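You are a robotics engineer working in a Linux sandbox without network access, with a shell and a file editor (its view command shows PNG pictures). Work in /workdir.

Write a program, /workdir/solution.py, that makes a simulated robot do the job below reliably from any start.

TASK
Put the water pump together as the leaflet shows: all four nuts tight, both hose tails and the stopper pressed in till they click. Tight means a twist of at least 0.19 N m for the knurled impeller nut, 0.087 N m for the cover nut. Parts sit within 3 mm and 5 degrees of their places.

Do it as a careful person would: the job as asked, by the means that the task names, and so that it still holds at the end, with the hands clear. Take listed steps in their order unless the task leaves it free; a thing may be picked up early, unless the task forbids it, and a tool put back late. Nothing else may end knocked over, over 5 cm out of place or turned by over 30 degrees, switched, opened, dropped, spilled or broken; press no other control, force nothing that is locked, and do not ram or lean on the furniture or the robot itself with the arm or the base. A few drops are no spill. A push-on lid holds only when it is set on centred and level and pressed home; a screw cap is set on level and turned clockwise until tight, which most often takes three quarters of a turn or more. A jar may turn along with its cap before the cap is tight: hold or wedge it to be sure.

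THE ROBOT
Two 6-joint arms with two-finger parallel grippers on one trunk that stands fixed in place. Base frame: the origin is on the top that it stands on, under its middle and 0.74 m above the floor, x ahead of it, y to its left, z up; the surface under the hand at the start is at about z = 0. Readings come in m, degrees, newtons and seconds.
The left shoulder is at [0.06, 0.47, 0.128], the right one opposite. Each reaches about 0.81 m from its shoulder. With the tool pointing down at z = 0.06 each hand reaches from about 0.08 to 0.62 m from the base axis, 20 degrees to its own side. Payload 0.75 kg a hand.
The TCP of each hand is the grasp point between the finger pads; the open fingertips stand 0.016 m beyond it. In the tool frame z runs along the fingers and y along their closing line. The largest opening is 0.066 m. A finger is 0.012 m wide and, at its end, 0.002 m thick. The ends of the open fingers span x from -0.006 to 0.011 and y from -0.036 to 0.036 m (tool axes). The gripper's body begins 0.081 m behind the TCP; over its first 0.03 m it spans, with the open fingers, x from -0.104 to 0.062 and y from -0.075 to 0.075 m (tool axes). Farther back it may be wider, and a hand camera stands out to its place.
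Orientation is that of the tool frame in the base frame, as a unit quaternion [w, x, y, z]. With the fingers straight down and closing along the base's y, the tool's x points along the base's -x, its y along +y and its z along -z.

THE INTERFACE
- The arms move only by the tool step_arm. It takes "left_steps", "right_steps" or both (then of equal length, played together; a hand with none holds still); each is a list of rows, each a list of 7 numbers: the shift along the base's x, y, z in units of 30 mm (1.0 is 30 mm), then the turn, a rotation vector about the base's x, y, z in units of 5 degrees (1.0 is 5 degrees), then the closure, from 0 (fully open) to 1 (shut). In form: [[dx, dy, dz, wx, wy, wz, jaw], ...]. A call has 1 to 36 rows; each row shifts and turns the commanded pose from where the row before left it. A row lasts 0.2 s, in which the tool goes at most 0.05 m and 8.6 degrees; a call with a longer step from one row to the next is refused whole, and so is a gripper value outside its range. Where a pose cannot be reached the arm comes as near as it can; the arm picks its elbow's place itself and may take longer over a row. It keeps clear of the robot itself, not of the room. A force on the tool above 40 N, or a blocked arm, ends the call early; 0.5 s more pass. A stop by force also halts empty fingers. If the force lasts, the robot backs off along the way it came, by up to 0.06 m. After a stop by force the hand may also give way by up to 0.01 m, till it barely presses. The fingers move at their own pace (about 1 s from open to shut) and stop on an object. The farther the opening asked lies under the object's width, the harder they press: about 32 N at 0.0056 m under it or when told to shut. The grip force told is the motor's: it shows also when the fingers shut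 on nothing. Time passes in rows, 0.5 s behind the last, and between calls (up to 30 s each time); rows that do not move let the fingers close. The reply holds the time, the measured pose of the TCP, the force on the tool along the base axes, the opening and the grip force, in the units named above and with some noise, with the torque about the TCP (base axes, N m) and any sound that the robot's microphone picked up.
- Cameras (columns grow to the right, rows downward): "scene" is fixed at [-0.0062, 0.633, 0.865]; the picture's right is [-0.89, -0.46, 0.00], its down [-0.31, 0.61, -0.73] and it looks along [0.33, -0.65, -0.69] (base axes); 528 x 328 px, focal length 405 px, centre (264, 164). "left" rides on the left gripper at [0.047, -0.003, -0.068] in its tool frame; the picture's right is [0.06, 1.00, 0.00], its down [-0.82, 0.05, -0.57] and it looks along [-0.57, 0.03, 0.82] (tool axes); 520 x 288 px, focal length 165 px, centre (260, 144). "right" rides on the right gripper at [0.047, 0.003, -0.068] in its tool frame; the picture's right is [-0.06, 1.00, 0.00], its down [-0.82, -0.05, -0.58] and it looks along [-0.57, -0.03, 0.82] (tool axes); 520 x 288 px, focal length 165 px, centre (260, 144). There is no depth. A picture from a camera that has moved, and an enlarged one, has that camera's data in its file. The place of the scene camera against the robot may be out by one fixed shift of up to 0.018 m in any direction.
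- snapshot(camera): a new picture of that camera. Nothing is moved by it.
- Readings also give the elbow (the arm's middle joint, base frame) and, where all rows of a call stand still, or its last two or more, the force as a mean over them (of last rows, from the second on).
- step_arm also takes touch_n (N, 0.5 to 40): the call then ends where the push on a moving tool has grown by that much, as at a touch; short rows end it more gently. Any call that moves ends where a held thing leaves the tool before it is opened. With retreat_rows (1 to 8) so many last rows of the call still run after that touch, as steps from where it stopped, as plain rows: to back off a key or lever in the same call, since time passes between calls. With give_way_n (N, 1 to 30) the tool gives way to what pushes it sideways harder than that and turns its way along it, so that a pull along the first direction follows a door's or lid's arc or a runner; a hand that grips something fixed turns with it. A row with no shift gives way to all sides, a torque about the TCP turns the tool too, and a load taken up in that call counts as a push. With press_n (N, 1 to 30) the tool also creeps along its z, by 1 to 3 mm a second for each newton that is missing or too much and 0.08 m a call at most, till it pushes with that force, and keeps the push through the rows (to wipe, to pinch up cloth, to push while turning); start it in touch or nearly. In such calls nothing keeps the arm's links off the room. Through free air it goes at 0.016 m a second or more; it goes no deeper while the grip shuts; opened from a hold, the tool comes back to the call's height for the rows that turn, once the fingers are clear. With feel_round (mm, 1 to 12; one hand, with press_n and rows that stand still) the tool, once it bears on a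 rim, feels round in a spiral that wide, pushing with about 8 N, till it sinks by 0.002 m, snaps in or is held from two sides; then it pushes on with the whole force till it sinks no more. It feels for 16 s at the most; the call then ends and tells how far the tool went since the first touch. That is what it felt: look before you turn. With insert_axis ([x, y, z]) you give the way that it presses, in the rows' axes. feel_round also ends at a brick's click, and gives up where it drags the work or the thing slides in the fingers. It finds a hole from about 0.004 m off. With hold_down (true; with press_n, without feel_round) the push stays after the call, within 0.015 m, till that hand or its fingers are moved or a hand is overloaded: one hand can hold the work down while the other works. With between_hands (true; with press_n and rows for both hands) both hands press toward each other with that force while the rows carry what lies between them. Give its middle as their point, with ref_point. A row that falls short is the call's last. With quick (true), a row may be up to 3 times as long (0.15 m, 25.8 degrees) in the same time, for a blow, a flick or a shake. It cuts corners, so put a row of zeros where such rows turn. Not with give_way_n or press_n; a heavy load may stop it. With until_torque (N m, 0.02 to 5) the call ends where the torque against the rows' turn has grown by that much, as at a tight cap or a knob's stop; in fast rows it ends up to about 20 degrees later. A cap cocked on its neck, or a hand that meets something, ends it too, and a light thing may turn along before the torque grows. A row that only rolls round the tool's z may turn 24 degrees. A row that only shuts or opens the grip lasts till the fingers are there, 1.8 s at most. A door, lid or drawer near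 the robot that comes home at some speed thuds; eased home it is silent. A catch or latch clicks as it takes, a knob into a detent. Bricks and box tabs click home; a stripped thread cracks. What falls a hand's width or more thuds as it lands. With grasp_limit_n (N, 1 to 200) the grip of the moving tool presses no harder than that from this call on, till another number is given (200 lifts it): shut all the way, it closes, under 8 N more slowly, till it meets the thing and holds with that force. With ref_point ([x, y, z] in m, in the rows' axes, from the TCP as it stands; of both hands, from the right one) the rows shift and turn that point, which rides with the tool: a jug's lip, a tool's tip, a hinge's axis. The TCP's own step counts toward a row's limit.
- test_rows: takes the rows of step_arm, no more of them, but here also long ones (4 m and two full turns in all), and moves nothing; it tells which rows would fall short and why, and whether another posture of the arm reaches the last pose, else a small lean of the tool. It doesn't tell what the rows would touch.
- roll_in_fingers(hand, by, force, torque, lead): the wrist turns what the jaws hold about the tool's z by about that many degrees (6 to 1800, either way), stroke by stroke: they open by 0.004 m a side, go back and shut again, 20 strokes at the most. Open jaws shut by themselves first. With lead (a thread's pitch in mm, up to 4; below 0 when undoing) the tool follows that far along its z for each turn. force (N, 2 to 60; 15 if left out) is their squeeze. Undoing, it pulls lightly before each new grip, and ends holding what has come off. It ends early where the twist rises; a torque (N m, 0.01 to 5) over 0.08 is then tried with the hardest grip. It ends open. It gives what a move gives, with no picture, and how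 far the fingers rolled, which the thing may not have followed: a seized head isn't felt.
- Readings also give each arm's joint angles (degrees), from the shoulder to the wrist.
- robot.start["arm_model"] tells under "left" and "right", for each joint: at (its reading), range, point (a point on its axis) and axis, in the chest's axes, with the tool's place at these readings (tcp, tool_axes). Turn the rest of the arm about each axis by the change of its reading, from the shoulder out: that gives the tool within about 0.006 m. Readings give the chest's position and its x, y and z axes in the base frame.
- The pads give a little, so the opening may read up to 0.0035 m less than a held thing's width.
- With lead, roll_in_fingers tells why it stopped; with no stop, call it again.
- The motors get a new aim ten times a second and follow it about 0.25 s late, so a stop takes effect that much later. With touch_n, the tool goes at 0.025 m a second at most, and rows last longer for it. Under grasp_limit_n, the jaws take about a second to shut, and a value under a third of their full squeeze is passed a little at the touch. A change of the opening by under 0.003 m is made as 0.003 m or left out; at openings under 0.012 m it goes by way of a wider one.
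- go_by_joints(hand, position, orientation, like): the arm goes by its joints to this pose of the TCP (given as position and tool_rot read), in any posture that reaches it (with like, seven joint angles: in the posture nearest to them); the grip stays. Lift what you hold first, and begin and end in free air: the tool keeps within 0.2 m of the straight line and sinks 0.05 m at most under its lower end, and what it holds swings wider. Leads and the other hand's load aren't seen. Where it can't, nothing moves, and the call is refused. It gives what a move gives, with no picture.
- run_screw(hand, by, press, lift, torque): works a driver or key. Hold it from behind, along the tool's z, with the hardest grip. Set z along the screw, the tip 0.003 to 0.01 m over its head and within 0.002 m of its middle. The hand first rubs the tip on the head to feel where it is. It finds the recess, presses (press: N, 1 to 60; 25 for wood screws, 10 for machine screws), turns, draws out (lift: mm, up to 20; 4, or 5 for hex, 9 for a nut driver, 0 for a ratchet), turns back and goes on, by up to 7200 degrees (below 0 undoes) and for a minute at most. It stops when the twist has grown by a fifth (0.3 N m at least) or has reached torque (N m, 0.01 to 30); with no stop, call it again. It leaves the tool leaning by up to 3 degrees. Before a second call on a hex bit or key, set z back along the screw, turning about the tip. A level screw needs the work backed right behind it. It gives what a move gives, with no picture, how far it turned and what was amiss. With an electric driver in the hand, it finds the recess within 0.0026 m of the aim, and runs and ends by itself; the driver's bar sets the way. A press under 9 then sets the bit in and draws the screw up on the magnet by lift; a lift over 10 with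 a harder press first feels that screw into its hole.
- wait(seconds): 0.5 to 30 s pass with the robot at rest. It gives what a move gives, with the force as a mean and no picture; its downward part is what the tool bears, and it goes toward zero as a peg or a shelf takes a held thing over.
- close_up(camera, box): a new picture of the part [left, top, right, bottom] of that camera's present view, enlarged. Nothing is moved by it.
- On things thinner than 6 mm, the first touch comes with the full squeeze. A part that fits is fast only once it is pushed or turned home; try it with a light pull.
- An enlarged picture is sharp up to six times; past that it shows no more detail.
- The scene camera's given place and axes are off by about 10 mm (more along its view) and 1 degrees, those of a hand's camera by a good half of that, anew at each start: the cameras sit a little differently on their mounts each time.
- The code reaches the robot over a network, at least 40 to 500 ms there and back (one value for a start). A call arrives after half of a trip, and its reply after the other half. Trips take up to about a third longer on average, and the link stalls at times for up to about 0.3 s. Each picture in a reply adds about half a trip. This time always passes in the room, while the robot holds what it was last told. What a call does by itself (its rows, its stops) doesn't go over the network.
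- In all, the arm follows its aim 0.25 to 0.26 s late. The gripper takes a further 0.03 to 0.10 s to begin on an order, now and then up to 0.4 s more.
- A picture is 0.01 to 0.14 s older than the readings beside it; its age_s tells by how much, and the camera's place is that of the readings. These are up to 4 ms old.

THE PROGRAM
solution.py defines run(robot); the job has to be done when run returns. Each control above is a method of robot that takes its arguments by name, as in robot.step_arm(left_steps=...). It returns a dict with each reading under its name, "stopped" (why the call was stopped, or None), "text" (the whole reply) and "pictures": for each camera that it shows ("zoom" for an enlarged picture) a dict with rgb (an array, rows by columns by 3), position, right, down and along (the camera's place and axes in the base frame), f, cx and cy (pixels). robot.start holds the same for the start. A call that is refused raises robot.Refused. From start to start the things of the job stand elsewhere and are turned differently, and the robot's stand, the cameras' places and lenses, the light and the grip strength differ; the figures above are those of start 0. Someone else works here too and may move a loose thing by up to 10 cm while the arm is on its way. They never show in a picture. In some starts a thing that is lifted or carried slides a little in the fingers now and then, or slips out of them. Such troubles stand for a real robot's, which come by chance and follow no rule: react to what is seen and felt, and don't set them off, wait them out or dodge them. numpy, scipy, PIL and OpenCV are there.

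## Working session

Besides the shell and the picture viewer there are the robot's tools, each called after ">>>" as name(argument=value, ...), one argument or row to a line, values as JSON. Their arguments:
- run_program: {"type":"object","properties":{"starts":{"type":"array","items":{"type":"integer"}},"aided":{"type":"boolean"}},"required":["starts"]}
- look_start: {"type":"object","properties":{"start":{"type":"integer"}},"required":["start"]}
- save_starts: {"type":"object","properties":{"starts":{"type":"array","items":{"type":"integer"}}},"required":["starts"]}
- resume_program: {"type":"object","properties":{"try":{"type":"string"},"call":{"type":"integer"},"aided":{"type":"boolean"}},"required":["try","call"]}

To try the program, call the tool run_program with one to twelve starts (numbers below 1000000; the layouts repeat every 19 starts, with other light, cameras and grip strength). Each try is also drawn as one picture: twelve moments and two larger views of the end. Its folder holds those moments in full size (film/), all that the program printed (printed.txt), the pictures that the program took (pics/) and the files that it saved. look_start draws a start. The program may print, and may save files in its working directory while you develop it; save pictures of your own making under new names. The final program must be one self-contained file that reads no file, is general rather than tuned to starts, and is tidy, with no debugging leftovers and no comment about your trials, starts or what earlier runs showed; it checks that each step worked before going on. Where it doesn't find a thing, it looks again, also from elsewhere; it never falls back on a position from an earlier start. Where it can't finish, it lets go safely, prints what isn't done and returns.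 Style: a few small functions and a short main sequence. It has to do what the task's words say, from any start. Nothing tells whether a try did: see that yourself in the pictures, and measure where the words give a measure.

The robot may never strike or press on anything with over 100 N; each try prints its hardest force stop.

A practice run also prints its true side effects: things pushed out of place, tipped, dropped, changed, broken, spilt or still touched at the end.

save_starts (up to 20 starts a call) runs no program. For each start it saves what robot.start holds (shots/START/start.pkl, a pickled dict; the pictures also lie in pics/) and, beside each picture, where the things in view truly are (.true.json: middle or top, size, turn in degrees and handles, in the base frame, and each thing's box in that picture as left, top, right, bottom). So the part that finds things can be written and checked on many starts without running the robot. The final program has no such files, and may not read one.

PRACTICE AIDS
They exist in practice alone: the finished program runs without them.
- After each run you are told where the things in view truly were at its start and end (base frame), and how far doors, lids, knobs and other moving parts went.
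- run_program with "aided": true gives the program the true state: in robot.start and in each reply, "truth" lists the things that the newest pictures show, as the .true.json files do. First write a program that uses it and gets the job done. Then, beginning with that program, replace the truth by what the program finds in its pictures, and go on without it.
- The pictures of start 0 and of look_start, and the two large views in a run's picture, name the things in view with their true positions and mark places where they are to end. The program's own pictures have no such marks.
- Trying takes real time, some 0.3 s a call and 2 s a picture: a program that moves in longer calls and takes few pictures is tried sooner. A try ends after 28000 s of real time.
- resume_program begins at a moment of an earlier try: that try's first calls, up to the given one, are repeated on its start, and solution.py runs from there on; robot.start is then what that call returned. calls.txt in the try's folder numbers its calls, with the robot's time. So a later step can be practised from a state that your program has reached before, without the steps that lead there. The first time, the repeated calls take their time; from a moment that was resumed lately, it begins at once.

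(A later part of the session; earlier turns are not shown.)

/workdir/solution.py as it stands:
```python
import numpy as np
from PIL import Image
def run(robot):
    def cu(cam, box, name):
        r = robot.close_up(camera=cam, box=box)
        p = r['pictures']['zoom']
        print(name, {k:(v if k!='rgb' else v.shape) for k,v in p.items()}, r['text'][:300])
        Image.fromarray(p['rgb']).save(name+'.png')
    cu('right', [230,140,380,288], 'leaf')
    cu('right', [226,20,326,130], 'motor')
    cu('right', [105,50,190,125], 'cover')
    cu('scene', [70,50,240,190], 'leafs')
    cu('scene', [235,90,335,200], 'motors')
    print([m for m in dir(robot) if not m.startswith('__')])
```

>>> run_program(
  starts=[0],
  aided=true,
)

```text
start 0: the program ran to its end; ended at 2 s after 5 calls; force stops 0; side effects: none; picture: runs/003_start0/film.png
truly, at the start (base frame, m): ceramic seal ring middle [0.312, 0.094, 0.016], turned -84.0 degrees; sprung shaft seal middle [0.438, 0.002, 0.019], turned -85.0 degrees; brass impeller middle [0.202, 0.141, 0.019], turned 12.0 degrees; pump gasket middle [0.4, 0.095, 0.026], turned -90.0 degrees; pump cover middle [0.364, -0.424, 0.046], turned -46.0 degrees; inlet strainer middle [0.369, -0.277, 0.028], turned 25.0 degrees; knurled impeller nut middle [0.48, -0.179, 0.018], turned 180.0 degrees; cover nut middle [0.282, 0.016, 0.017], turned -177.0 degrees; cover nut middle [0.422, -0.238, 0.017], turned -177.0 degrees; cover nut middle [0.495, -0.133, 0.017], turned -176.0 degrees; black hose tail middle [0.17, -0.347, 0.014], turned 62.0 degrees; orange hose tail middle [0.491, -0.069, 0.026], turned 33.0 degrees; priming stopper middle [0.203, -0.145, 0.019], turned 133.0 degrees; pump motor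 middle [0.33, -0.15, 0.098], turned -90.0 degrees; pump work board middle [0.475, -0.15, 0.006], turned -90.0 degrees; nut driver middle [0.5, -0.35, 0.027], turned -90.0 degrees
truly, at the end (base frame, m): ceramic seal ring middle [0.312, 0.094, 0.016], turned -84.0 degrees; sprung shaft seal middle [0.438, 0.002, 0.019], turned -85.0 degrees; brass impeller middle [0.202, 0.141, 0.019], turned 12.0 degrees; pump gasket middle [0.4, 0.095, 0.026], turned -90.0 degrees; pump cover middle [0.364, -0.424, 0.046], turned -46.0 degrees; inlet strainer middle [0.369, -0.277, 0.028], turned 25.0 degrees; knurled impeller nut middle [0.48, -0.179, 0.018], turned 180.0 degrees; cover nut middle [0.282, 0.016, 0.017], turned -177.0 degrees; cover nut middle [0.422, -0.238, 0.017], turned -177.0 degrees; cover nut middle [0.495, -0.133, 0.017], turned -176.0 degrees; black hose tail middle [0.17, -0.347, 0.014], turned 62.0 degrees; orange hose tail middle [0.491, -0.069, 0.026], turned 33.0 degrees; priming stopper middle [0.203, -0.145, 0.019], turned 133.0 degrees; pump motor middle [0.33, -0.15, 0.098], turned -90.0 degrees; pump work board middle [0.475, -0.15, 0.006], turned -90.0 degrees; nut driver middle [0.5, -0.35, 0.027], turned -90.0 degrees
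leaf {'position': array([ 0.2593, -0.1792,  0.3984]), 'right': array([ 0.0596,  0.9982, -0.0104]), 'down': array([ 0.822 , -0.0432,  0.5678]), 'along': array([ 0.5663, -0.0424, -0.8231]), 'f': 320.2, 'cx': 172.4, 'cy': 7.8, 'age_s': 0.043, 'rgb': (288, 520, 3)} 1.95 times; it has an f, cx and cy of its own
motor {'position': array([ 0.2593, -0.1792,  0.3984]), 'right': array([ 0.0596,  0.9982, -0.0104]), 'down': array([ 0.822 , -0.0432,  0.5678]), 'along': array([ 0.5663, -0.0424, -0.8231]), 'f': 430.9, 'cx': 218.1, 'cy': 324.7, 'age_s': 0.049, 'rgb': (288, 520, 3)} 2.62 times; it has an f, cx and cy of its own
cover {'position': array([ 0.2593, -0.1792,  0.3984]), 'right': array([ 0.0596,  0.9982, -0.0104]), 'down': array([ 0.822 , -0.0432,  0.5678]), 'along': array([ 0.5663, -0.0424, -0.8231]), 'f': 631.9, 'cx': 692.0, 'cy': 361.0, 'age_s': 0.046, 'rgb': (288, 520, 3)} 3.84 times; it has an f, cx and cy of its own
leafs {'position': array([-0.0062,  0.633 ,  0.865 ]), 'right': array([-0.89  , -0.4559,  0.    ]), 'down': array([-0.3127,  0.6105, -0.7277]), 'along': array([ 0.3318, -0.6476, -0.6859]), 'f': 949.1, 'cx': 519.4, 'cy': 267.1, 'age_s': 0.041, 'rgb': (328, 528, 3)} 2.34 times; it has an f, cx and cy of its own
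motors {'position': array([-0.0062,  0.633 ,  0.865 ]), 'right': array([-0.89  , -0.4559,  0.    ]), 'down': array([-0.3127,  0.6105, -0.7277]), 'along': array([ 0.3318, -0.6476, -0.6859]), 'f': 1207.9, 'cx': 201.4, 'cy': 220.7, 'age_s': 0.027, 'rgb': (328, 528, 3)} 2.98 times; it has an f, cx and cy of its own
['Refused', '_answer', '_n', 'start']
```

```bash
cd /workdir; ls -R runs/003_start0; cat runs/003_start0/calls.txt; python3 -c "
from PIL import Image
import glob
ims=[Image.open(f'runs/003_start0/{n}.png') if glob.glob(f'runs/003_start0/{n}.png') else Image.open(glob.glob(f'runs/003_start0/**/{n}.png',recursive=True)[0]) for n in ['leaf','motor','cover','leafs','motors']]
W=Image.new('RGB',(1060,950))
ims[0]=ims[0].rotate(180)
for i,im in enumerate(ims): W.paste(im,((i%2)*530,(i//2)*300 if i<4 else 600))
W.save('/tmp/v.png')
"
```

```text
runs/003_start0:
calls.txt
cover.png
film
film.png
leaf.png
leafs.png
motor.png
motors.png
pics
printed.txt
solution.py

runs/003_start0/film:
00_0s.png
01_0s.png
02_0s.png
03_0s.png
04_0s.png
05_0s.png
06_2s.png
07_2s.png
08_2s.png
09_2s.png
10_2s.png
11_2s.png

runs/003_start0/pics:
000_left.json
000_left.png
000_right.json
000_right.png
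000_scene.json
000_scene.png
001_zoom.json
001_zoom.png
002_zoom.json
002_zoom.png
003_zoom.json
003_zoom.png
004_zoom.json
004_zoom.png
005_zoom.json
005_zoom.png
1 0.1 s close_up
2 0.4 s close_up
3 0.8 s close_up
4 1.1 s close_up
5 1.4 s close_up
```

View /tmp/v.png

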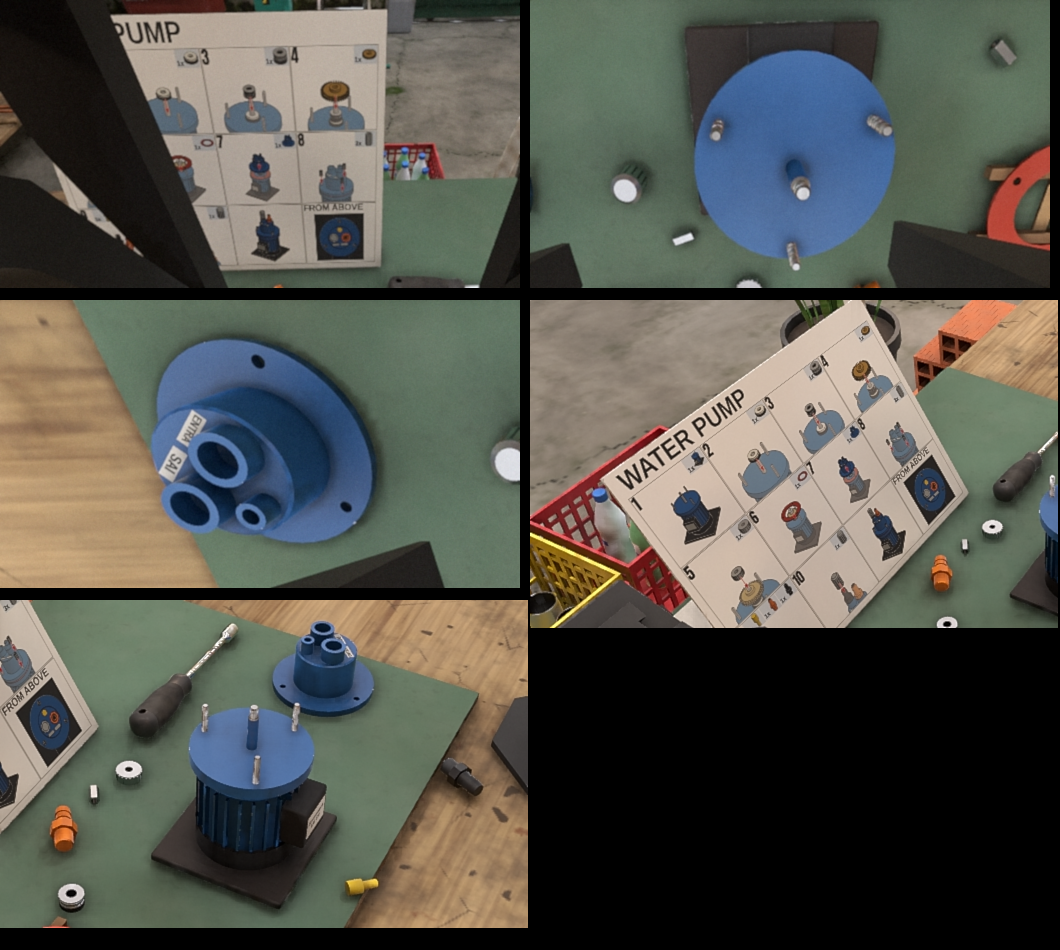

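```bash
mkdir -p /workdir/dev; cd /workdir; cat > dev/xlib.py <<'E'
import numpy as np, pickle, time
from PIL import Image
from scipy.spatial.transform import Rotation as Rot
DOWN = np.array([[-1,0,0],[0,1,0],[0,0,-1.]])
def qR(q): return Rot.from_quat([q[1],q[2],q[3],q[0]]).as_matrix()
def rv(v): return Rot.from_rotvec(np.radians(v)).as_matrix()
class X:
    def __init__(s, robot):
        s.r=robot; s.last=robot.start
        s.cmd={h:[np.array(robot.start[h+'_position'],float), qR(robot.start[h+'_tool_rot']), 0.0] for h in('left','right')}
        s.n=0; s.log=[]
    def rows(s,h,p=None,R=None,jaw=None,step=0.04,ang=8,n=None,hold=0):
        p0,R0,j0=s.cmd[h]
        p=p0 if p is None else np.array(p,float); R=R0 if R is None else R; jaw=j0 if jaw is None else jaw
        w=np.degrees(Rot.from_matrix(R@R0.T).as_rotvec())
        n=n or max(1,int(np.ceil(max(np.linalg.norm(p-p0)/step,np.linalg.norm(w)/ang))))
        s.cmd[h]=[p,R,jaw]
        return [[*((p-p0)/n/0.03),*(w/n/5),jaw]]*n+[[0,0,0,0,0,0,jaw]]*hold
    def go(s,h,p=None,R=None,jaw=None,step=0.04,ang=8,n=None,hold=0,**k):
        rows=[[float(v) for v in r] for r in s.rows(h,p,R,jaw,step,ang,n,hold)]
        for i in range(0,len(rows),36):
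            s.last=s.r.step_arm(**{h+'_steps':rows[i:i+36]},**k)
            if s.last['stopped']: print('STOP',s.last['stopped']); break
        return s.last
    def pose(s,h): return np.array(s.last[h+'_position']), qR(s.last[h+'_tool_rot'])
    def show(s,h,tag=''):
        p,R=s.pose(h); c=s.cmd[h]
        print(tag,'t',s.last['t'],'p',p,'dp',np.round((p-c[0])*1e3,1),'dR',np.round(np.degrees(Rot.from_matrix(R@c[1].T).as_rotvec()),2),'F',s.last[h+'_force'],'w',s.last[h+'_width'],s.last[h+'_grip_force'])
    def keep(s,r,name):
        d={k:v for k,v in r.items()}; d['name']=name; d['cmd']={h:list(v) for h,v in s.cmd.items()}; d['last']={k:v for k,v in s.last.items() if k!='pictures'}
        s.log.append(d)
    def snap(s,cam,name):
        r=s.r.snapshot(camera=cam); p=r['pictures'][cam]; Image.fromarray(p['rgb']).save(name+'.png'); s.keep(r,name); return p
    def cu(s,cam,box,name):
        r=s.r.close_up(camera=cam,box=[int(b) for b in box]); p=r['pictures']['zoom']; Image.fromarray(p['rgb']).save(name+'.png'); s.keep(r,name); return p
    def save(s): pickle.dump(s.log,open('log.pkl','wb'))
def proj(p,P):
    d=np.asarray(P,float)-p['position']; z=d@p['along']
    return np.stack([p['cx']+p['f']*(d@p['right'])/z,p['cy']+p['f']*(d@p['down'])/z],-1)
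E
cat > dev/mont.py <<'E'
import sys
from PIL import Image, ImageDraw
import os
# usage: mont.py cols scale files...
cols=int(sys.argv[1]); sc=float(sys.argv[2]); fs=sys.argv[3:]
ims=[]
for f in fs:
    rot=f.endswith('@'); f=f.rstrip('@')
    im=Image.open(f).convert('RGB')
    if rot: im=im.rotate(180)
    im=im.resize((int(im.width*sc),int(im.height*sc)),Image.LANCZOS); ImageDraw.Draw(im).text((3,2),os.path.basename(f)[:-4],fill=(255,255,0)); ims.append(im)
w=max(i.width for i in ims)+2; h=max(i.height for i in ims)+2
W=Image.new('RGB',(w*cols,h*((len(ims)+cols-1)//cols)))
for i,im in enumerate(ims): W.paste(im,((i%cols)*w,(i//cols)*h))
W.save('/tmp/v.png'); print(W.size)
E
cat > dev/e1.py <<'E'
def run(robot):
    x=X(robot); h='right'
    r=x.go(h,[0.47,-0.04,0.36],rv([0,-55,0])@DOWN,hold=2); x.show(h); print(r['text'], r['pictures'].keys())
    p=x.snap(h,'a')
    n=np.array([-0.265,0,0.193]); up=np.array([0.193,0,0.265]); c=np.array([0.644,-0.02,0.145])
    for i in range(3):
        for j in range(4):
            P=c+np.array([0,(1.5-j)*0.101,0])+up*(0.225-i*0.285)
            u=proj(p,P); d=np.linalg.norm(P-p['position']); s=0.055*165/d
            x.cu(h,[u[0]-s*1.2,u[1]-s,u[0]+s*1.2,u[1]+s],f'p{i}{j}')
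E
cat dev/xlib.py dev/e1.py > solution.py
```

```text
(no output)
```

>>> run_program(
  starts=[0],
)

```text
start 0: the program crashed; ended at 4 s after 7 calls; force stops 0; side effects: none; picture: runs/004_start0/film.png
truly, at the start (base frame, m): ceramic seal ring middle [0.312, 0.094, 0.016], turned -84.0 degrees; sprung shaft seal middle [0.438, 0.002, 0.019], turned -85.0 degrees; brass impeller middle [0.202, 0.141, 0.019], turned 12.0 degrees; pump gasket middle [0.4, 0.095, 0.026], turned -90.0 degrees; pump cover middle [0.364, -0.424, 0.046], turned -46.0 degrees; inlet strainer middle [0.369, -0.277, 0.028], turned 25.0 degrees; knurled impeller nut middle [0.48, -0.179, 0.018], turned 180.0 degrees; cover nut middle [0.282, 0.016, 0.017], turned -177.0 degrees; cover nut middle [0.422, -0.238, 0.017], turned -177.0 degrees; cover nut middle [0.495, -0.133, 0.017], turned -176.0 degrees; black hose tail middle [0.17, -0.347, 0.014], turned 62.0 degrees; orange hose tail middle [0.491, -0.069, 0.026], turned 33.0 degrees; priming stopper middle [0.203, -0.145, 0.019], turned 133.0 degrees; pump motor middle [0.33, -0.15, 0.098], turned -90.0 degrees; pump work board middle [0.475, -0.15, 0.006], turned -90.0 degrees; nut driver middle [0.5, -0.35, 0.027], turned -90.0 degrees
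truly, at the end (base frame, m): ceramic seal ring middle [0.312, 0.094, 0.016], turned -84.0 degrees; sprung shaft seal middle [0.438, 0.002, 0.019], turned -85.0 degrees; brass impeller middle [0.202, 0.141, 0.019], turned 12.0 degrees; pump gasket middle [0.4, 0.095, 0.026], turned -90.0 degrees; pump cover middle [0.364, -0.424, 0.046], turned -46.0 degrees; knurled impeller nut middle [0.48, -0.179, 0.018], turned 180.0 degrees; cover nut middle [0.282, 0.016, 0.017], turned -177.0 degrees; cover nut middle [0.495, -0.133, 0.017], turned -176.0 degrees; black hose tail middle [0.17, -0.347, 0.014], turned 62.0 degrees; orange hose tail middle [0.491, -0.069, 0.026], turned 33.0 degrees; priming stopper middle [0.203, -0.145, 0.019], turned 133.0 degrees; pump leaflet middle [0.644, -0.02, 0.145], turned -90.0 degrees; pump motor middle [0.33, -0.15, 0.098], turned -90.0 degrees; pump work board middle [0.475, -0.15, 0.006], turned -90.0 degrees; gasket rest middle [0.4, 0.095, 0.018], turned -90.0 degrees
 t 2.4 p [ 0.4691 -0.0411  0.3586] dp [-0.9 -1.1 -1.4] dR [-0.37  0.23  0.46] F [-6.2, -10.4, -5.1] w 0.0659 0.0
t: 2.4
left_position: [0.3005, 0.469, 0.3262]
left_tool_rot: [-0.003, 0.002, 1.0, -0.001]
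left_force: [1.5, 0.0, 2.0]
left_mean force: [0.98, -0.96, 0.92]
left_torque: [0.02, 0.0, 0.01]
left_width: 0.0659
left_grip_force: 0.0
left_joint angles: [0.2, -19.2, 0.0, 90.7, 0.1, 109.0, 0.0]
left_elbow: [0.0168, 0.4701, 0.431]
right_position: [0.4691, -0.0411, 0.3586]
right_tool_rot: [0.46, -0.005, 0.888, -0.001]
right_force: [-6.2, -10.4, -5.1]
right_mean force: [-6.09, -11.3, -6.32]
right_torque: [-0.13, 0.23, -0.1]
right_width: 0.0659
right_grip_force: 0.0
right_joint angles: [60.1, 38.5, 0.0, 21.9, -44.9, 86.0, 48.4]
right_elbow: [0.176, -0.2679, 0.3259]
right joints allow a turn about the tool's z of: [130.0, -220.0]
chest position: [-0.0001, 0.0001, 0.1281]
chest axes: [[1.0, 0.0, 0.0], [0.0, 1.0, 0.0], [0.0, 0.0, 1.0]] dict_keys([])
Traceback (most recent call last):
  File "solution.py", line 49, in run
    x.cu(h,[u[0]-s*1.2,u[1]-s,u[0]+s*1.2,u[1]+s],f'p{i}{j}')
    ~~~~^^^^^^^^^^^^^^^^^^^^^^^^^^^^^^^^^^^^^^^^^^^^^^^^^^^^
  File "solution.py", line 35, in cu
    r=s.r.close_up(camera=cam,box=[int(b) for b in box]); p=r['pictures']['zoom']; Image.fromarray(p['rgb']).save(name+'.png'); s.keep(r,name); return p
Refused: -41 is not a number from 0 to 288
```

```bash
cd /workdir; python3 dev/mont.py 3 0.8 runs/004_start0/a.png runs/004_start0/p0*.png@ 2>/dev/null || python3 dev/mont.py 3 0.8 runs/004_start0/a.png $(for f in runs/004_start0/p??.png; do echo $f@; done)
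```

```text
(1254, 464)
```

View /tmp/v.png

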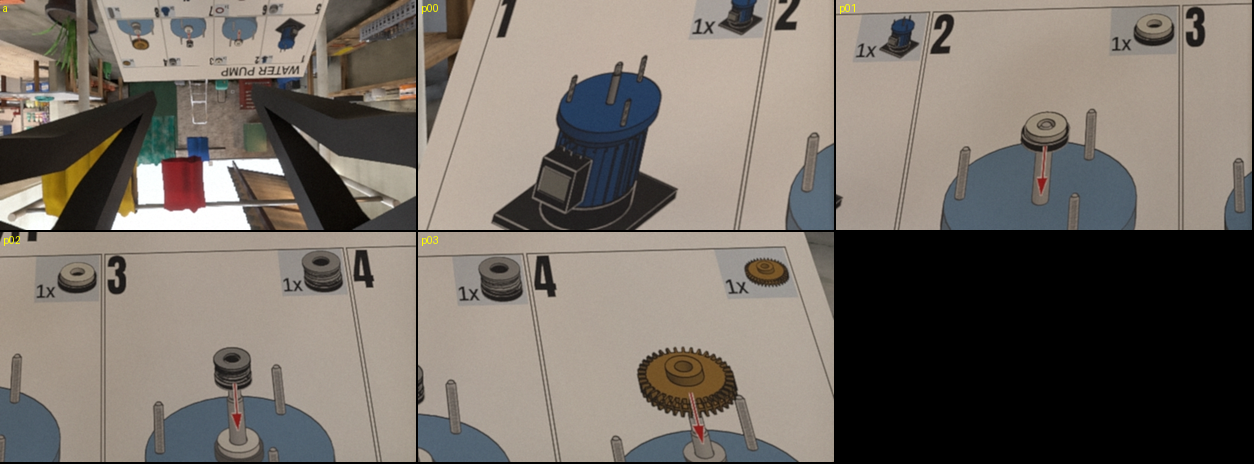

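```bash
cd /workdir; cat > dev/e1.py <<'E'
def run(robot):
    x=X(robot); h='right'
    r=x.go(h,[0.50,-0.03,0.29],rv([0,-25,0])@DOWN,hold=2); x.show(h)
    p=x.snap(h,'a')
    n=np.array([-0.265,0,0.193]); up=np.array([0.193,0,0.265]); c=np.array([0.644,-0.02,0.145])
    for i in range(1,3):
        for j in range(4):
            P=c+np.array([0,(1.5-j)*0.101,0])+up*(0.20-i*0.285)
            u=proj(p,P); d=(P-p['position'])@p['along']; s=0.05*165/d
            x.cu(h,np.clip([u[0]-s*1.2,u[1]-s,u[0]+s*1.2,u[1]+s],0,[520,288,520,288]),f'p{i}{j}')
E
cat dev/xlib.py dev/e1.py > solution.py
```

```text
(no output)
```

>>> run_program(
  starts=[0],
)

```text
start 0: the program ran to its end; ended at 5 s after 10 calls; force stops 0; side effects: none; picture: runs/005_start0/film.png
truly, at the start (base frame, m): ceramic seal ring middle [0.312, 0.094, 0.016], turned -84.0 degrees; sprung shaft seal middle [0.438, 0.002, 0.019], turned -85.0 degrees; brass impeller middle [0.202, 0.141, 0.019], turned 12.0 degrees; pump gasket middle [0.4, 0.095, 0.026], turned -90.0 degrees; pump cover middle [0.364, -0.424, 0.046], turned -46.0 degrees; inlet strainer middle [0.369, -0.277, 0.028], turned 25.0 degrees; knurled impeller nut middle [0.48, -0.179, 0.018], turned 180.0 degrees; cover nut middle [0.282, 0.016, 0.017], turned -177.0 degrees; cover nut middle [0.422, -0.238, 0.017], turned -177.0 degrees; cover nut middle [0.495, -0.133, 0.017], turned -176.0 degrees; black hose tail middle [0.17, -0.347, 0.014], turned 62.0 degrees; orange hose tail middle [0.491, -0.069, 0.026], turned 33.0 degrees; priming stopper middle [0.203, -0.145, 0.019], turned 133.0 degrees; pump motor middle [0.33, -0.15, 0.098], turned -90.0 degrees; pump work board middle [0.475,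 -0.15, 0.006], turned -90.0 degrees; nut driver middle [0.5, -0.35, 0.027], turned -90.0 degrees
truly, at the end (base frame, m): ceramic seal ring middle [0.312, 0.094, 0.016], turned -84.0 degrees; sprung shaft seal middle [0.438, 0.002, 0.019], turned -85.0 degrees; brass impeller middle [0.202, 0.141, 0.019], turned 12.0 degrees; pump gasket middle [0.4, 0.095, 0.026], turned -90.0 degrees; pump cover middle [0.364, -0.424, 0.046], turned -46.0 degrees; knurled impeller nut middle [0.48, -0.179, 0.018], turned 180.0 degrees; cover nut middle [0.282, 0.016, 0.017], turned -177.0 degrees; cover nut middle [0.422, -0.238, 0.017], turned -177.0 degrees; cover nut middle [0.495, -0.133, 0.017], turned -176.0 degrees; black hose tail middle [0.17, -0.347, 0.014], turned 62.0 degrees; orange hose tail middle [0.491, -0.069, 0.026], turned 33.0 degrees; priming stopper middle [0.203, -0.145, 0.019], turned 133.0 degrees; pump motor middle [0.33, -0.15, 0.098], turned -90.0 degrees; pump work board middle [0.475, -0.15, 0.006], turned -90.0 degrees; pump leaflet middle [0.644, -0.02, 0.145], turned -90.0 degrees; gasket rest middle [0.4, 0.095, 0.018], turned -90.0 degrees
 t 1.6 p [ 0.4069 -0.1049  0.3081] dp [-93.1 -74.9  18.1] dR [-0.36 12.26  0.04] F [-1.1, -3.5, -0.4] w 0.0659 0.0
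```

```bash
cd /workdir; python3 dev/mont.py 3 1 $(for f in runs/005_start0/a.png runs/005_start0/p??.png; do echo $f@; done)
```

```text
(1566, 870)
```

View /tmp/v.png

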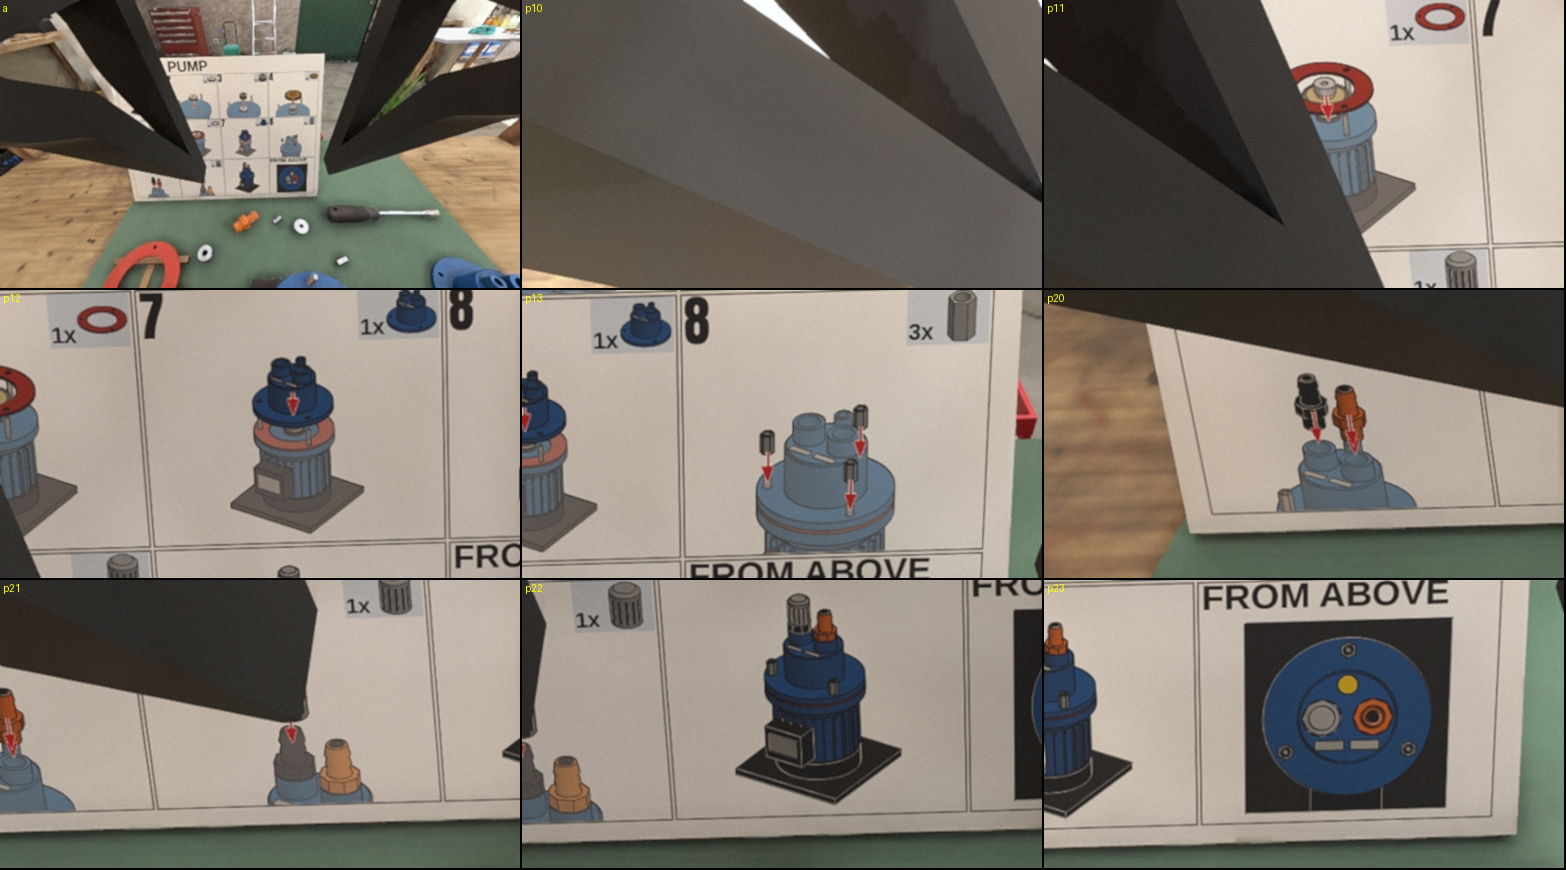

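```bash
cd /workdir; mkdir -p /tmp/m; python3 -c "
import pickle
from PIL import Image
for s in range(19):
    d=pickle.load(open(f'shots/{s}/start.pkl','rb'))
    Image.fromarray(d['pictures']['scene']['rgb']).save(f'/tmp/m/s{s:02d}.png')
"; python3 dev/mont.py 4 0.74 /tmp/m/s0[2-9].png /tmp/m/s1[1-8].png
```

```text
(1568, 976)
```

View /tmp/v.png

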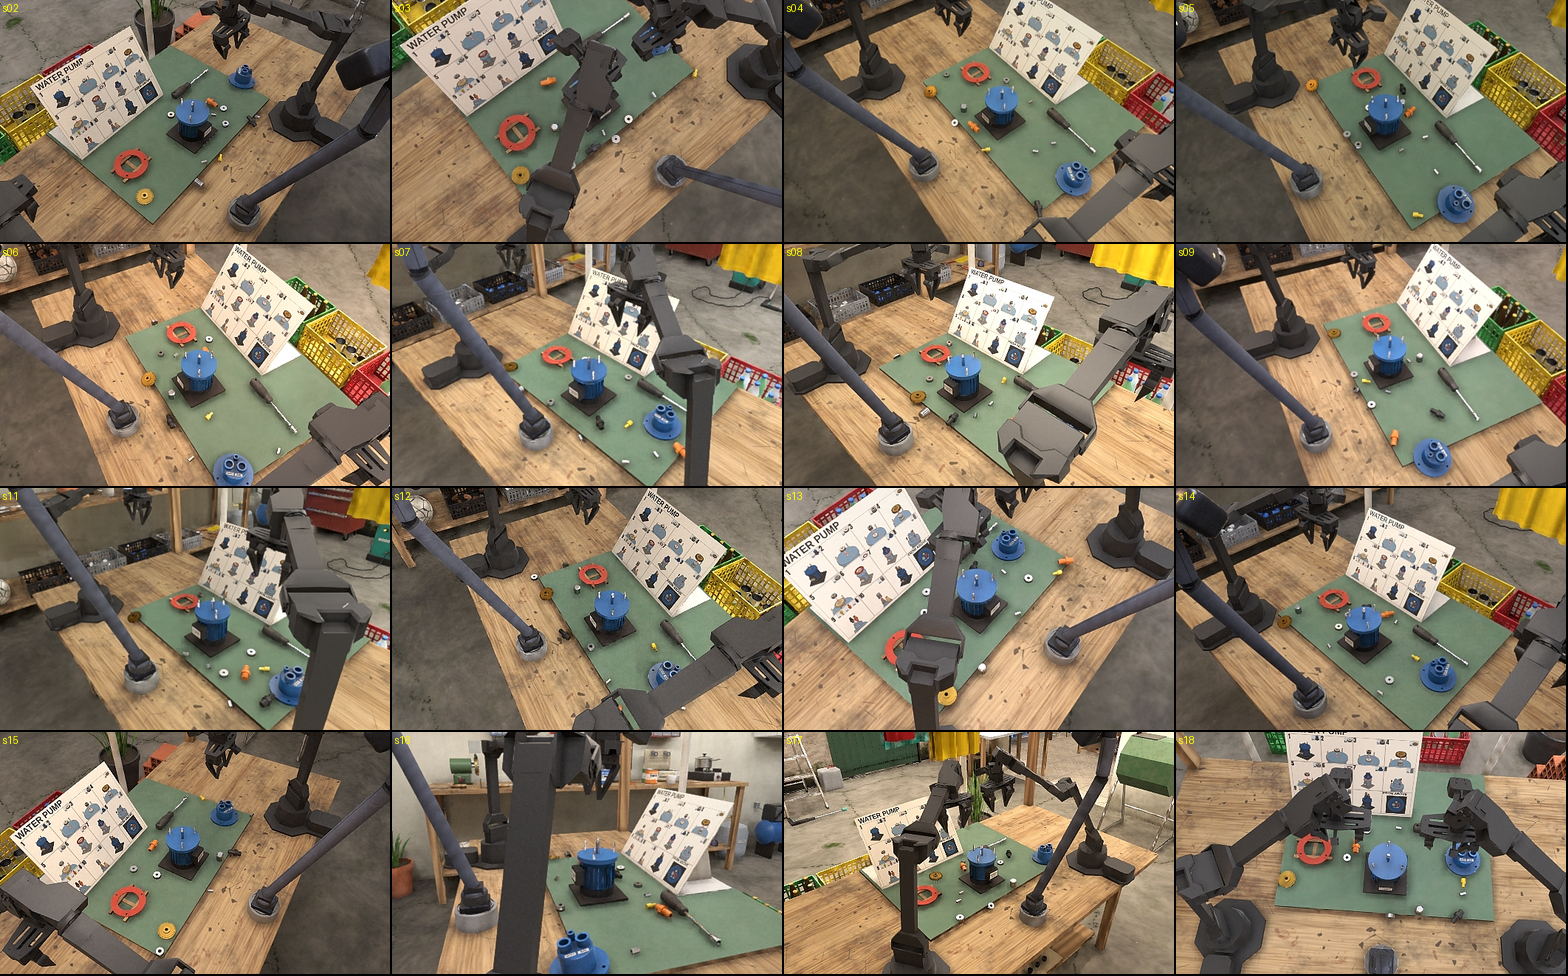

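```bash
cd /workdir; cat >> dev/xlib.py <<'E'
L1,L2,L3=0.3059,0.300,0.1997
SH={'left':np.array([0.06,0.47,0.128]),'right':np.array([0.06,-0.47,0.128])}
def ik(h,p,R):
    """joint readings (deg) q1,q2,q4,q5,q6,q7"""
    w=np.asarray(p)-L3*R[:,2]-SH[h]; a=np.arctan2(w[1],w[0]); r=np.hypot(w[0],w[1]); d=np.linalg.norm(w)
    if d>L1+L2: return None
    lift=np.arctan2(r,w[2])-np.arccos((L1**2+d*d-L2**2)/(2*L1*d)); bend=np.pi-np.arccos((L1**2+L2**2-d*d)/(2*L1*L2))
    F=Rot.from_euler('ZY',[a,lift+bend-np.pi/2]).as_matrix()
    M=F.T@R@np.array([[0,0,-1],[0,1,0],[1,0,0.]])
    e=Rot.from_matrix(M).as_euler('XYX',degrees=True)
    s=-1 if h=='left' else 1
    return np.array([s*np.degrees(a),np.degrees(lift)-11.3,np.degrees(bend)+11.3,s*e[0],e[1],s*e[2]]),d
def tool(az,tilt,roll=0):
    """fingers lean 'tilt' toward azimuth az; roll 0: camera on the back/lower side"""
    return rv([0,0,az])@rv([0,-tilt,0])@DOWN@rv([0,0,roll])
E
cat > /tmp/t.py <<'E'
exec(open('/workdir/dev/xlib.py').read())
import pickle
for s in [0,1]:
    d=pickle.load(open(f'/workdir/shots/{s}/start.pkl','rb'))
    for h in ['left','right']:
        print(np.round(ik(h,d[h+'_position'],qR(d[h+'_tool_rot']))[0],1), d[h+'_joint angles'])
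print(ik('right',[0.4691, -0.0411, 0.3586],qR([0.46, -0.005, 0.888, -0.001])), [60.1, 38.5, 0.0, 21.9, -44.9, 86.0, 48.4])
E
python3 /tmp/t.py
cat > dev/e2.py <<'E'
def run(robot):
    x=X(robot)
    # right gripper seen from the scene camera
    p=robot.start['pictures']['scene']
    def look(name,s=45):
        u=proj(p,x.pose('right')[0]+[0,0,0.06]); x.cu('scene',np.clip([u[0]-s*1.6,u[1]-s,u[0]+s*1.6,u[1]+s],0,[528,328,528,328]),name)
    x.go('right',[0.30,-0.25,0.22],tool(0,0,0),hold=2); x.show('right'); look('g0')
    x.go('right',None,tool(27,0,0),hold=2); x.show('right'); look('g1'); x.snap('right','h0')
    x.go('right',None,tool(117,0,0),jaw=0.7,hold=5); x.show('right'); look('g2'); x.snap('right','h1')
    x.go('right',None,tool(117,0,0),jaw=1,hold=5); x.show('right');  x.snap('right','h2')
    x.save()
E
cat dev/xlib.py dev/e2.py > solution.py
```

```text
[ 2.00e-01 -1.93e+01  9.08e+01 -1.00e-01  1.09e+02  0.00e+00] [0.2, -19.2, 0.0, 90.7, -0.1, 109.0, 0.0]
[ 4.970e+01  8.400e+00  5.970e+01 -1.000e-01  1.128e+02  4.970e+01] [49.7, 8.4, 0.0, 59.6, 0.0, 112.8, 49.6]
[ 48.9  -4.4  75.4  -0.  109.6  48.7] [48.8, -4.4, 0.0, 75.3, 0.0, 109.7, 48.7]
[ 1.000e-01 -1.930e+01  9.100e+01  0.000e+00  1.088e+02  2.000e-01] [0.1, -19.2, 0.0, 90.9, 0.0, 108.9, 0.2]
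(array([ 60.13271994,  38.10899637,  22.60177187, -45.14670039,
        85.71635045,  48.74717938]), np.float64(0.6029558127762868)) [60.1, 38.5, 0.0, 21.9, -44.9, 86.0, 48.4]
```

>>> run_program(
  starts=[0],
)

```text
start 0: the program ran to its end; ended at 12 s after 10 calls; force stops 0; side effects: none; picture: runs/006_start0/film.png
truly, at the start (base frame, m): ceramic seal ring middle [0.312, 0.094, 0.016], turned -84.0 degrees; sprung shaft seal middle [0.438, 0.002, 0.019], turned -85.0 degrees; brass impeller middle [0.202, 0.141, 0.019], turned 12.0 degrees; pump gasket middle [0.4, 0.095, 0.026], turned -90.0 degrees; pump cover middle [0.364, -0.424, 0.046], turned -46.0 degrees; inlet strainer middle [0.369, -0.277, 0.028], turned 25.0 degrees; knurled impeller nut middle [0.48, -0.179, 0.018], turned 180.0 degrees; cover nut middle [0.282, 0.016, 0.017], turned -177.0 degrees; cover nut middle [0.422, -0.238, 0.017], turned -177.0 degrees; cover nut middle [0.495, -0.133, 0.017], turned -176.0 degrees; black hose tail middle [0.17, -0.347, 0.014], turned 62.0 degrees; orange hose tail middle [0.491, -0.069, 0.026], turned 33.0 degrees; priming stopper middle [0.203, -0.145, 0.019], turned 133.0 degrees; pump motor middle [0.33, -0.15, 0.098], turned -90.0 degrees; pump work board middle [0.475, -0.15, 0.006], turned -90.0 degrees; nut driver middle [0.5, -0.35, 0.027], turned -90.0 degrees
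truly, at the end (base frame, m): ceramic seal ring middle [0.312, 0.094, 0.016], turned -84.0 degrees; sprung shaft seal middle [0.438, 0.002, 0.019], turned -85.0 degrees; brass impeller middle [0.202, 0.141, 0.019], turned 12.0 degrees; pump gasket middle [0.4, 0.095, 0.026], turned -90.0 degrees; pump cover middle [0.364, -0.424, 0.046], turned -46.0 degrees; inlet strainer middle [0.369, -0.277, 0.028], turned 25.0 degrees; knurled impeller nut middle [0.48, -0.179, 0.018], turned 180.0 degrees; cover nut middle [0.282, 0.016, 0.017], turned -177.0 degrees; cover nut middle [0.422, -0.238, 0.017], turned -177.0 degrees; cover nut middle [0.495, -0.133, 0.017], turned -176.0 degrees; black hose tail middle [0.17, -0.347, 0.014], turned 62.0 degrees; orange hose tail middle [0.491, -0.069, 0.026], turned 33.0 degrees; priming stopper middle [0.203, -0.145, 0.019], turned 133.0 degrees; pump motor middle [0.33, -0.15, 0.098], turned -90.0 degrees; pump work board middle [0.475, -0.15, 0.006], turned -90.0 degrees; nut driver middle [0.5, -0.35, 0.027], turned -90.0 degrees
 t 1.8 p [ 0.301  -0.2501  0.2185] dp [ 1.  -0.1 -1.5] dR [-0.46  0.57  0.  ] F [6.5, 6.8, 4.3] w 0.0659 0.0
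 t 4.0 p [ 0.3006 -0.2508  0.2187] dp [ 0.6 -0.8 -1.3] dR [-0.19  0.78 -0.18] F [6.3, 4.2, 1.6] w 0.0659 0.1
 t 8.8 p [ 0.2974 -0.253   0.2188] dp [-2.6 -3.  -1.2] dR [-0.59  2.11  0.07] F [-4.1, -1.8, -4.1] w 0.0198 0.0
 t 11.5 p [ 0.2973 -0.2532  0.2196] dp [-2.7 -3.2 -0.4] dR [-0.49  2.05 -0.09] F [-5.4, -4.0, -5.8] w 0.0 24.6
```

```bash
cd /workdir; python3 dev/mont.py 3 1 runs/006_start0/[gh]?.png
```

```text
(1590, 660)
```

View /tmp/v.png

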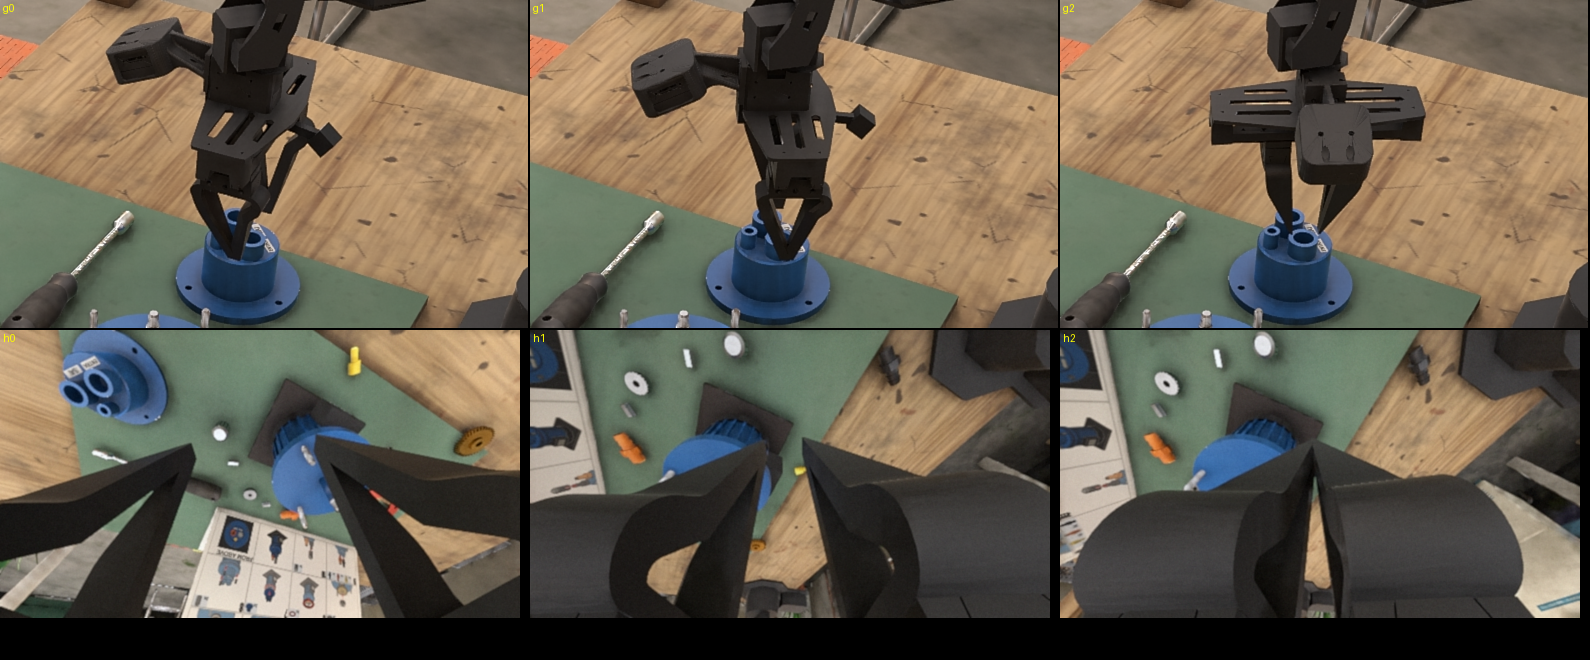

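```bash
cd /workdir; cat >> dev/xlib.py <<'E'
CAM=np.array([0.047,0,-0.068])
def aim(P,az,elev_tilt,dist,off=15,roll=0):
    """tool pose whose camera sees P 'off' degrees from the tool z, tool tilted by elev_tilt"""
    R=tool(az,elev_tilt,roll); d=R@np.array([-np.sin(np.radians(off)),0,np.cos(np.radians(off))])
    return np.asarray(P)-dist*d-R@CAM,R
def azof(h,P): return np.degrees(np.arctan2(P[1]-SH[h][1],P[0]-SH[h][0]))
def zoomon(x,h,name,P,tag,margin=1.25,minh=48):
    r=x.r.snapshot(camera=h); p=r['pictures'][h]
    ts=[t for t in r['truth'] if t['name']==name]
    ts.sort(key=lambda t:np.linalg.norm(np.array(t['centre'])-P))
    b=ts[0].get('box') if ts else None
    if isinstance(b,dict): b=b.get(h)
    if b is None:
        u=proj(p,P); b=[u[0]-30,u[1]-30,u[0]+30,u[1]+30]; print('nobox',name,ts[:1])
    c=np.array([b[0]+b[2],b[1]+b[3]])/2; s=max(minh,(b[3]-b[1])*margin,(b[2]-b[0])*margin/1.8)/2
    c=np.clip(c,[s*1.8,s],[520-s*1.8,288-s])
    return x.cu(h,np.clip([c[0]-s*1.8,c[1]-s,c[0]+s*1.8,c[1]+s],0,[520,288,520,288]),tag)
E
cat > dev/e3.py <<'E'
def run(robot):
    x=X(robot)
    T=robot.start['truth']; print(type(T), T[0] if isinstance(T,list) else list(T)[:3])
    jobs=[('right','pump motor',[0.33,-0.15,0.16],0.13),('right','pump cover',[0.364,-0.424,0.05],0.16),('right','inlet strainer',[0.369, -0.277, 0.028],0.13),
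      ('right','cover nut',[0.422, -0.238, 0.017],0.115),('right','knurled impeller nut',[0.48, -0.179, 0.018],0.115),('right','orange hose tail',[0.491, -0.069, 0.026],0.13),
      ('right','black hose tail',[0.17, -0.347, 0.014],0.13),('right','priming stopper',[0.203, -0.145, 0.019],0.12),
      ('left','brass impeller',[0.202, 0.141, 0.019],0.12),('left','ceramic seal ring',[0.312, 0.094, 0.016],0.12),('left','pump gasket',[0.4, 0.095, 0.026],0.15),('left','sprung shaft seal',[0.438, 0.002, 0.019],0.12)]
    for h,name,P,d in jobs:
        P=np.array(P); az=azof(h,P); tag=name.replace(' ','_')
        views=[(0,8,d),(28,22,d+0.04)]
        if name in('knurled impeller nut','orange hose tail'): views=[(5,8,d)]
        if name=='pump motor': views=[(0,8,d+0.02),(55,20,0.19)]
        for k,(tl,off,dd) in enumerate(views):
            p,R=aim(P,az,tl,dd,off)
            if ik(h,p,R) is None: print('unreach',name,k); continue
            if k==0:
                c=x.cmd[h][0]; x.go(h,[c[0],c[1],max(c[2],0.23)]); 
                q=p.copy(); q[2]=max(0.23,p[2])
                while ik(h,q,R) is None: q[:2]+=0.02*(SH[h]-q)[:2]
                x.go(h,q,R)
            x.go(h,p,R,hold=2); x.show(h,name)
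            zoomon(x,h,name,P,f'{tag}{k}')
        if name=='priming stopper': x.go(h,[0.2,-0.2,0.23]); x.go(h,[0.3,-0.45,0.25],tool(0,0))
    x.save()
E
cat dev/xlib.py dev/e3.py > solution.py
```

```text
(no output)
```

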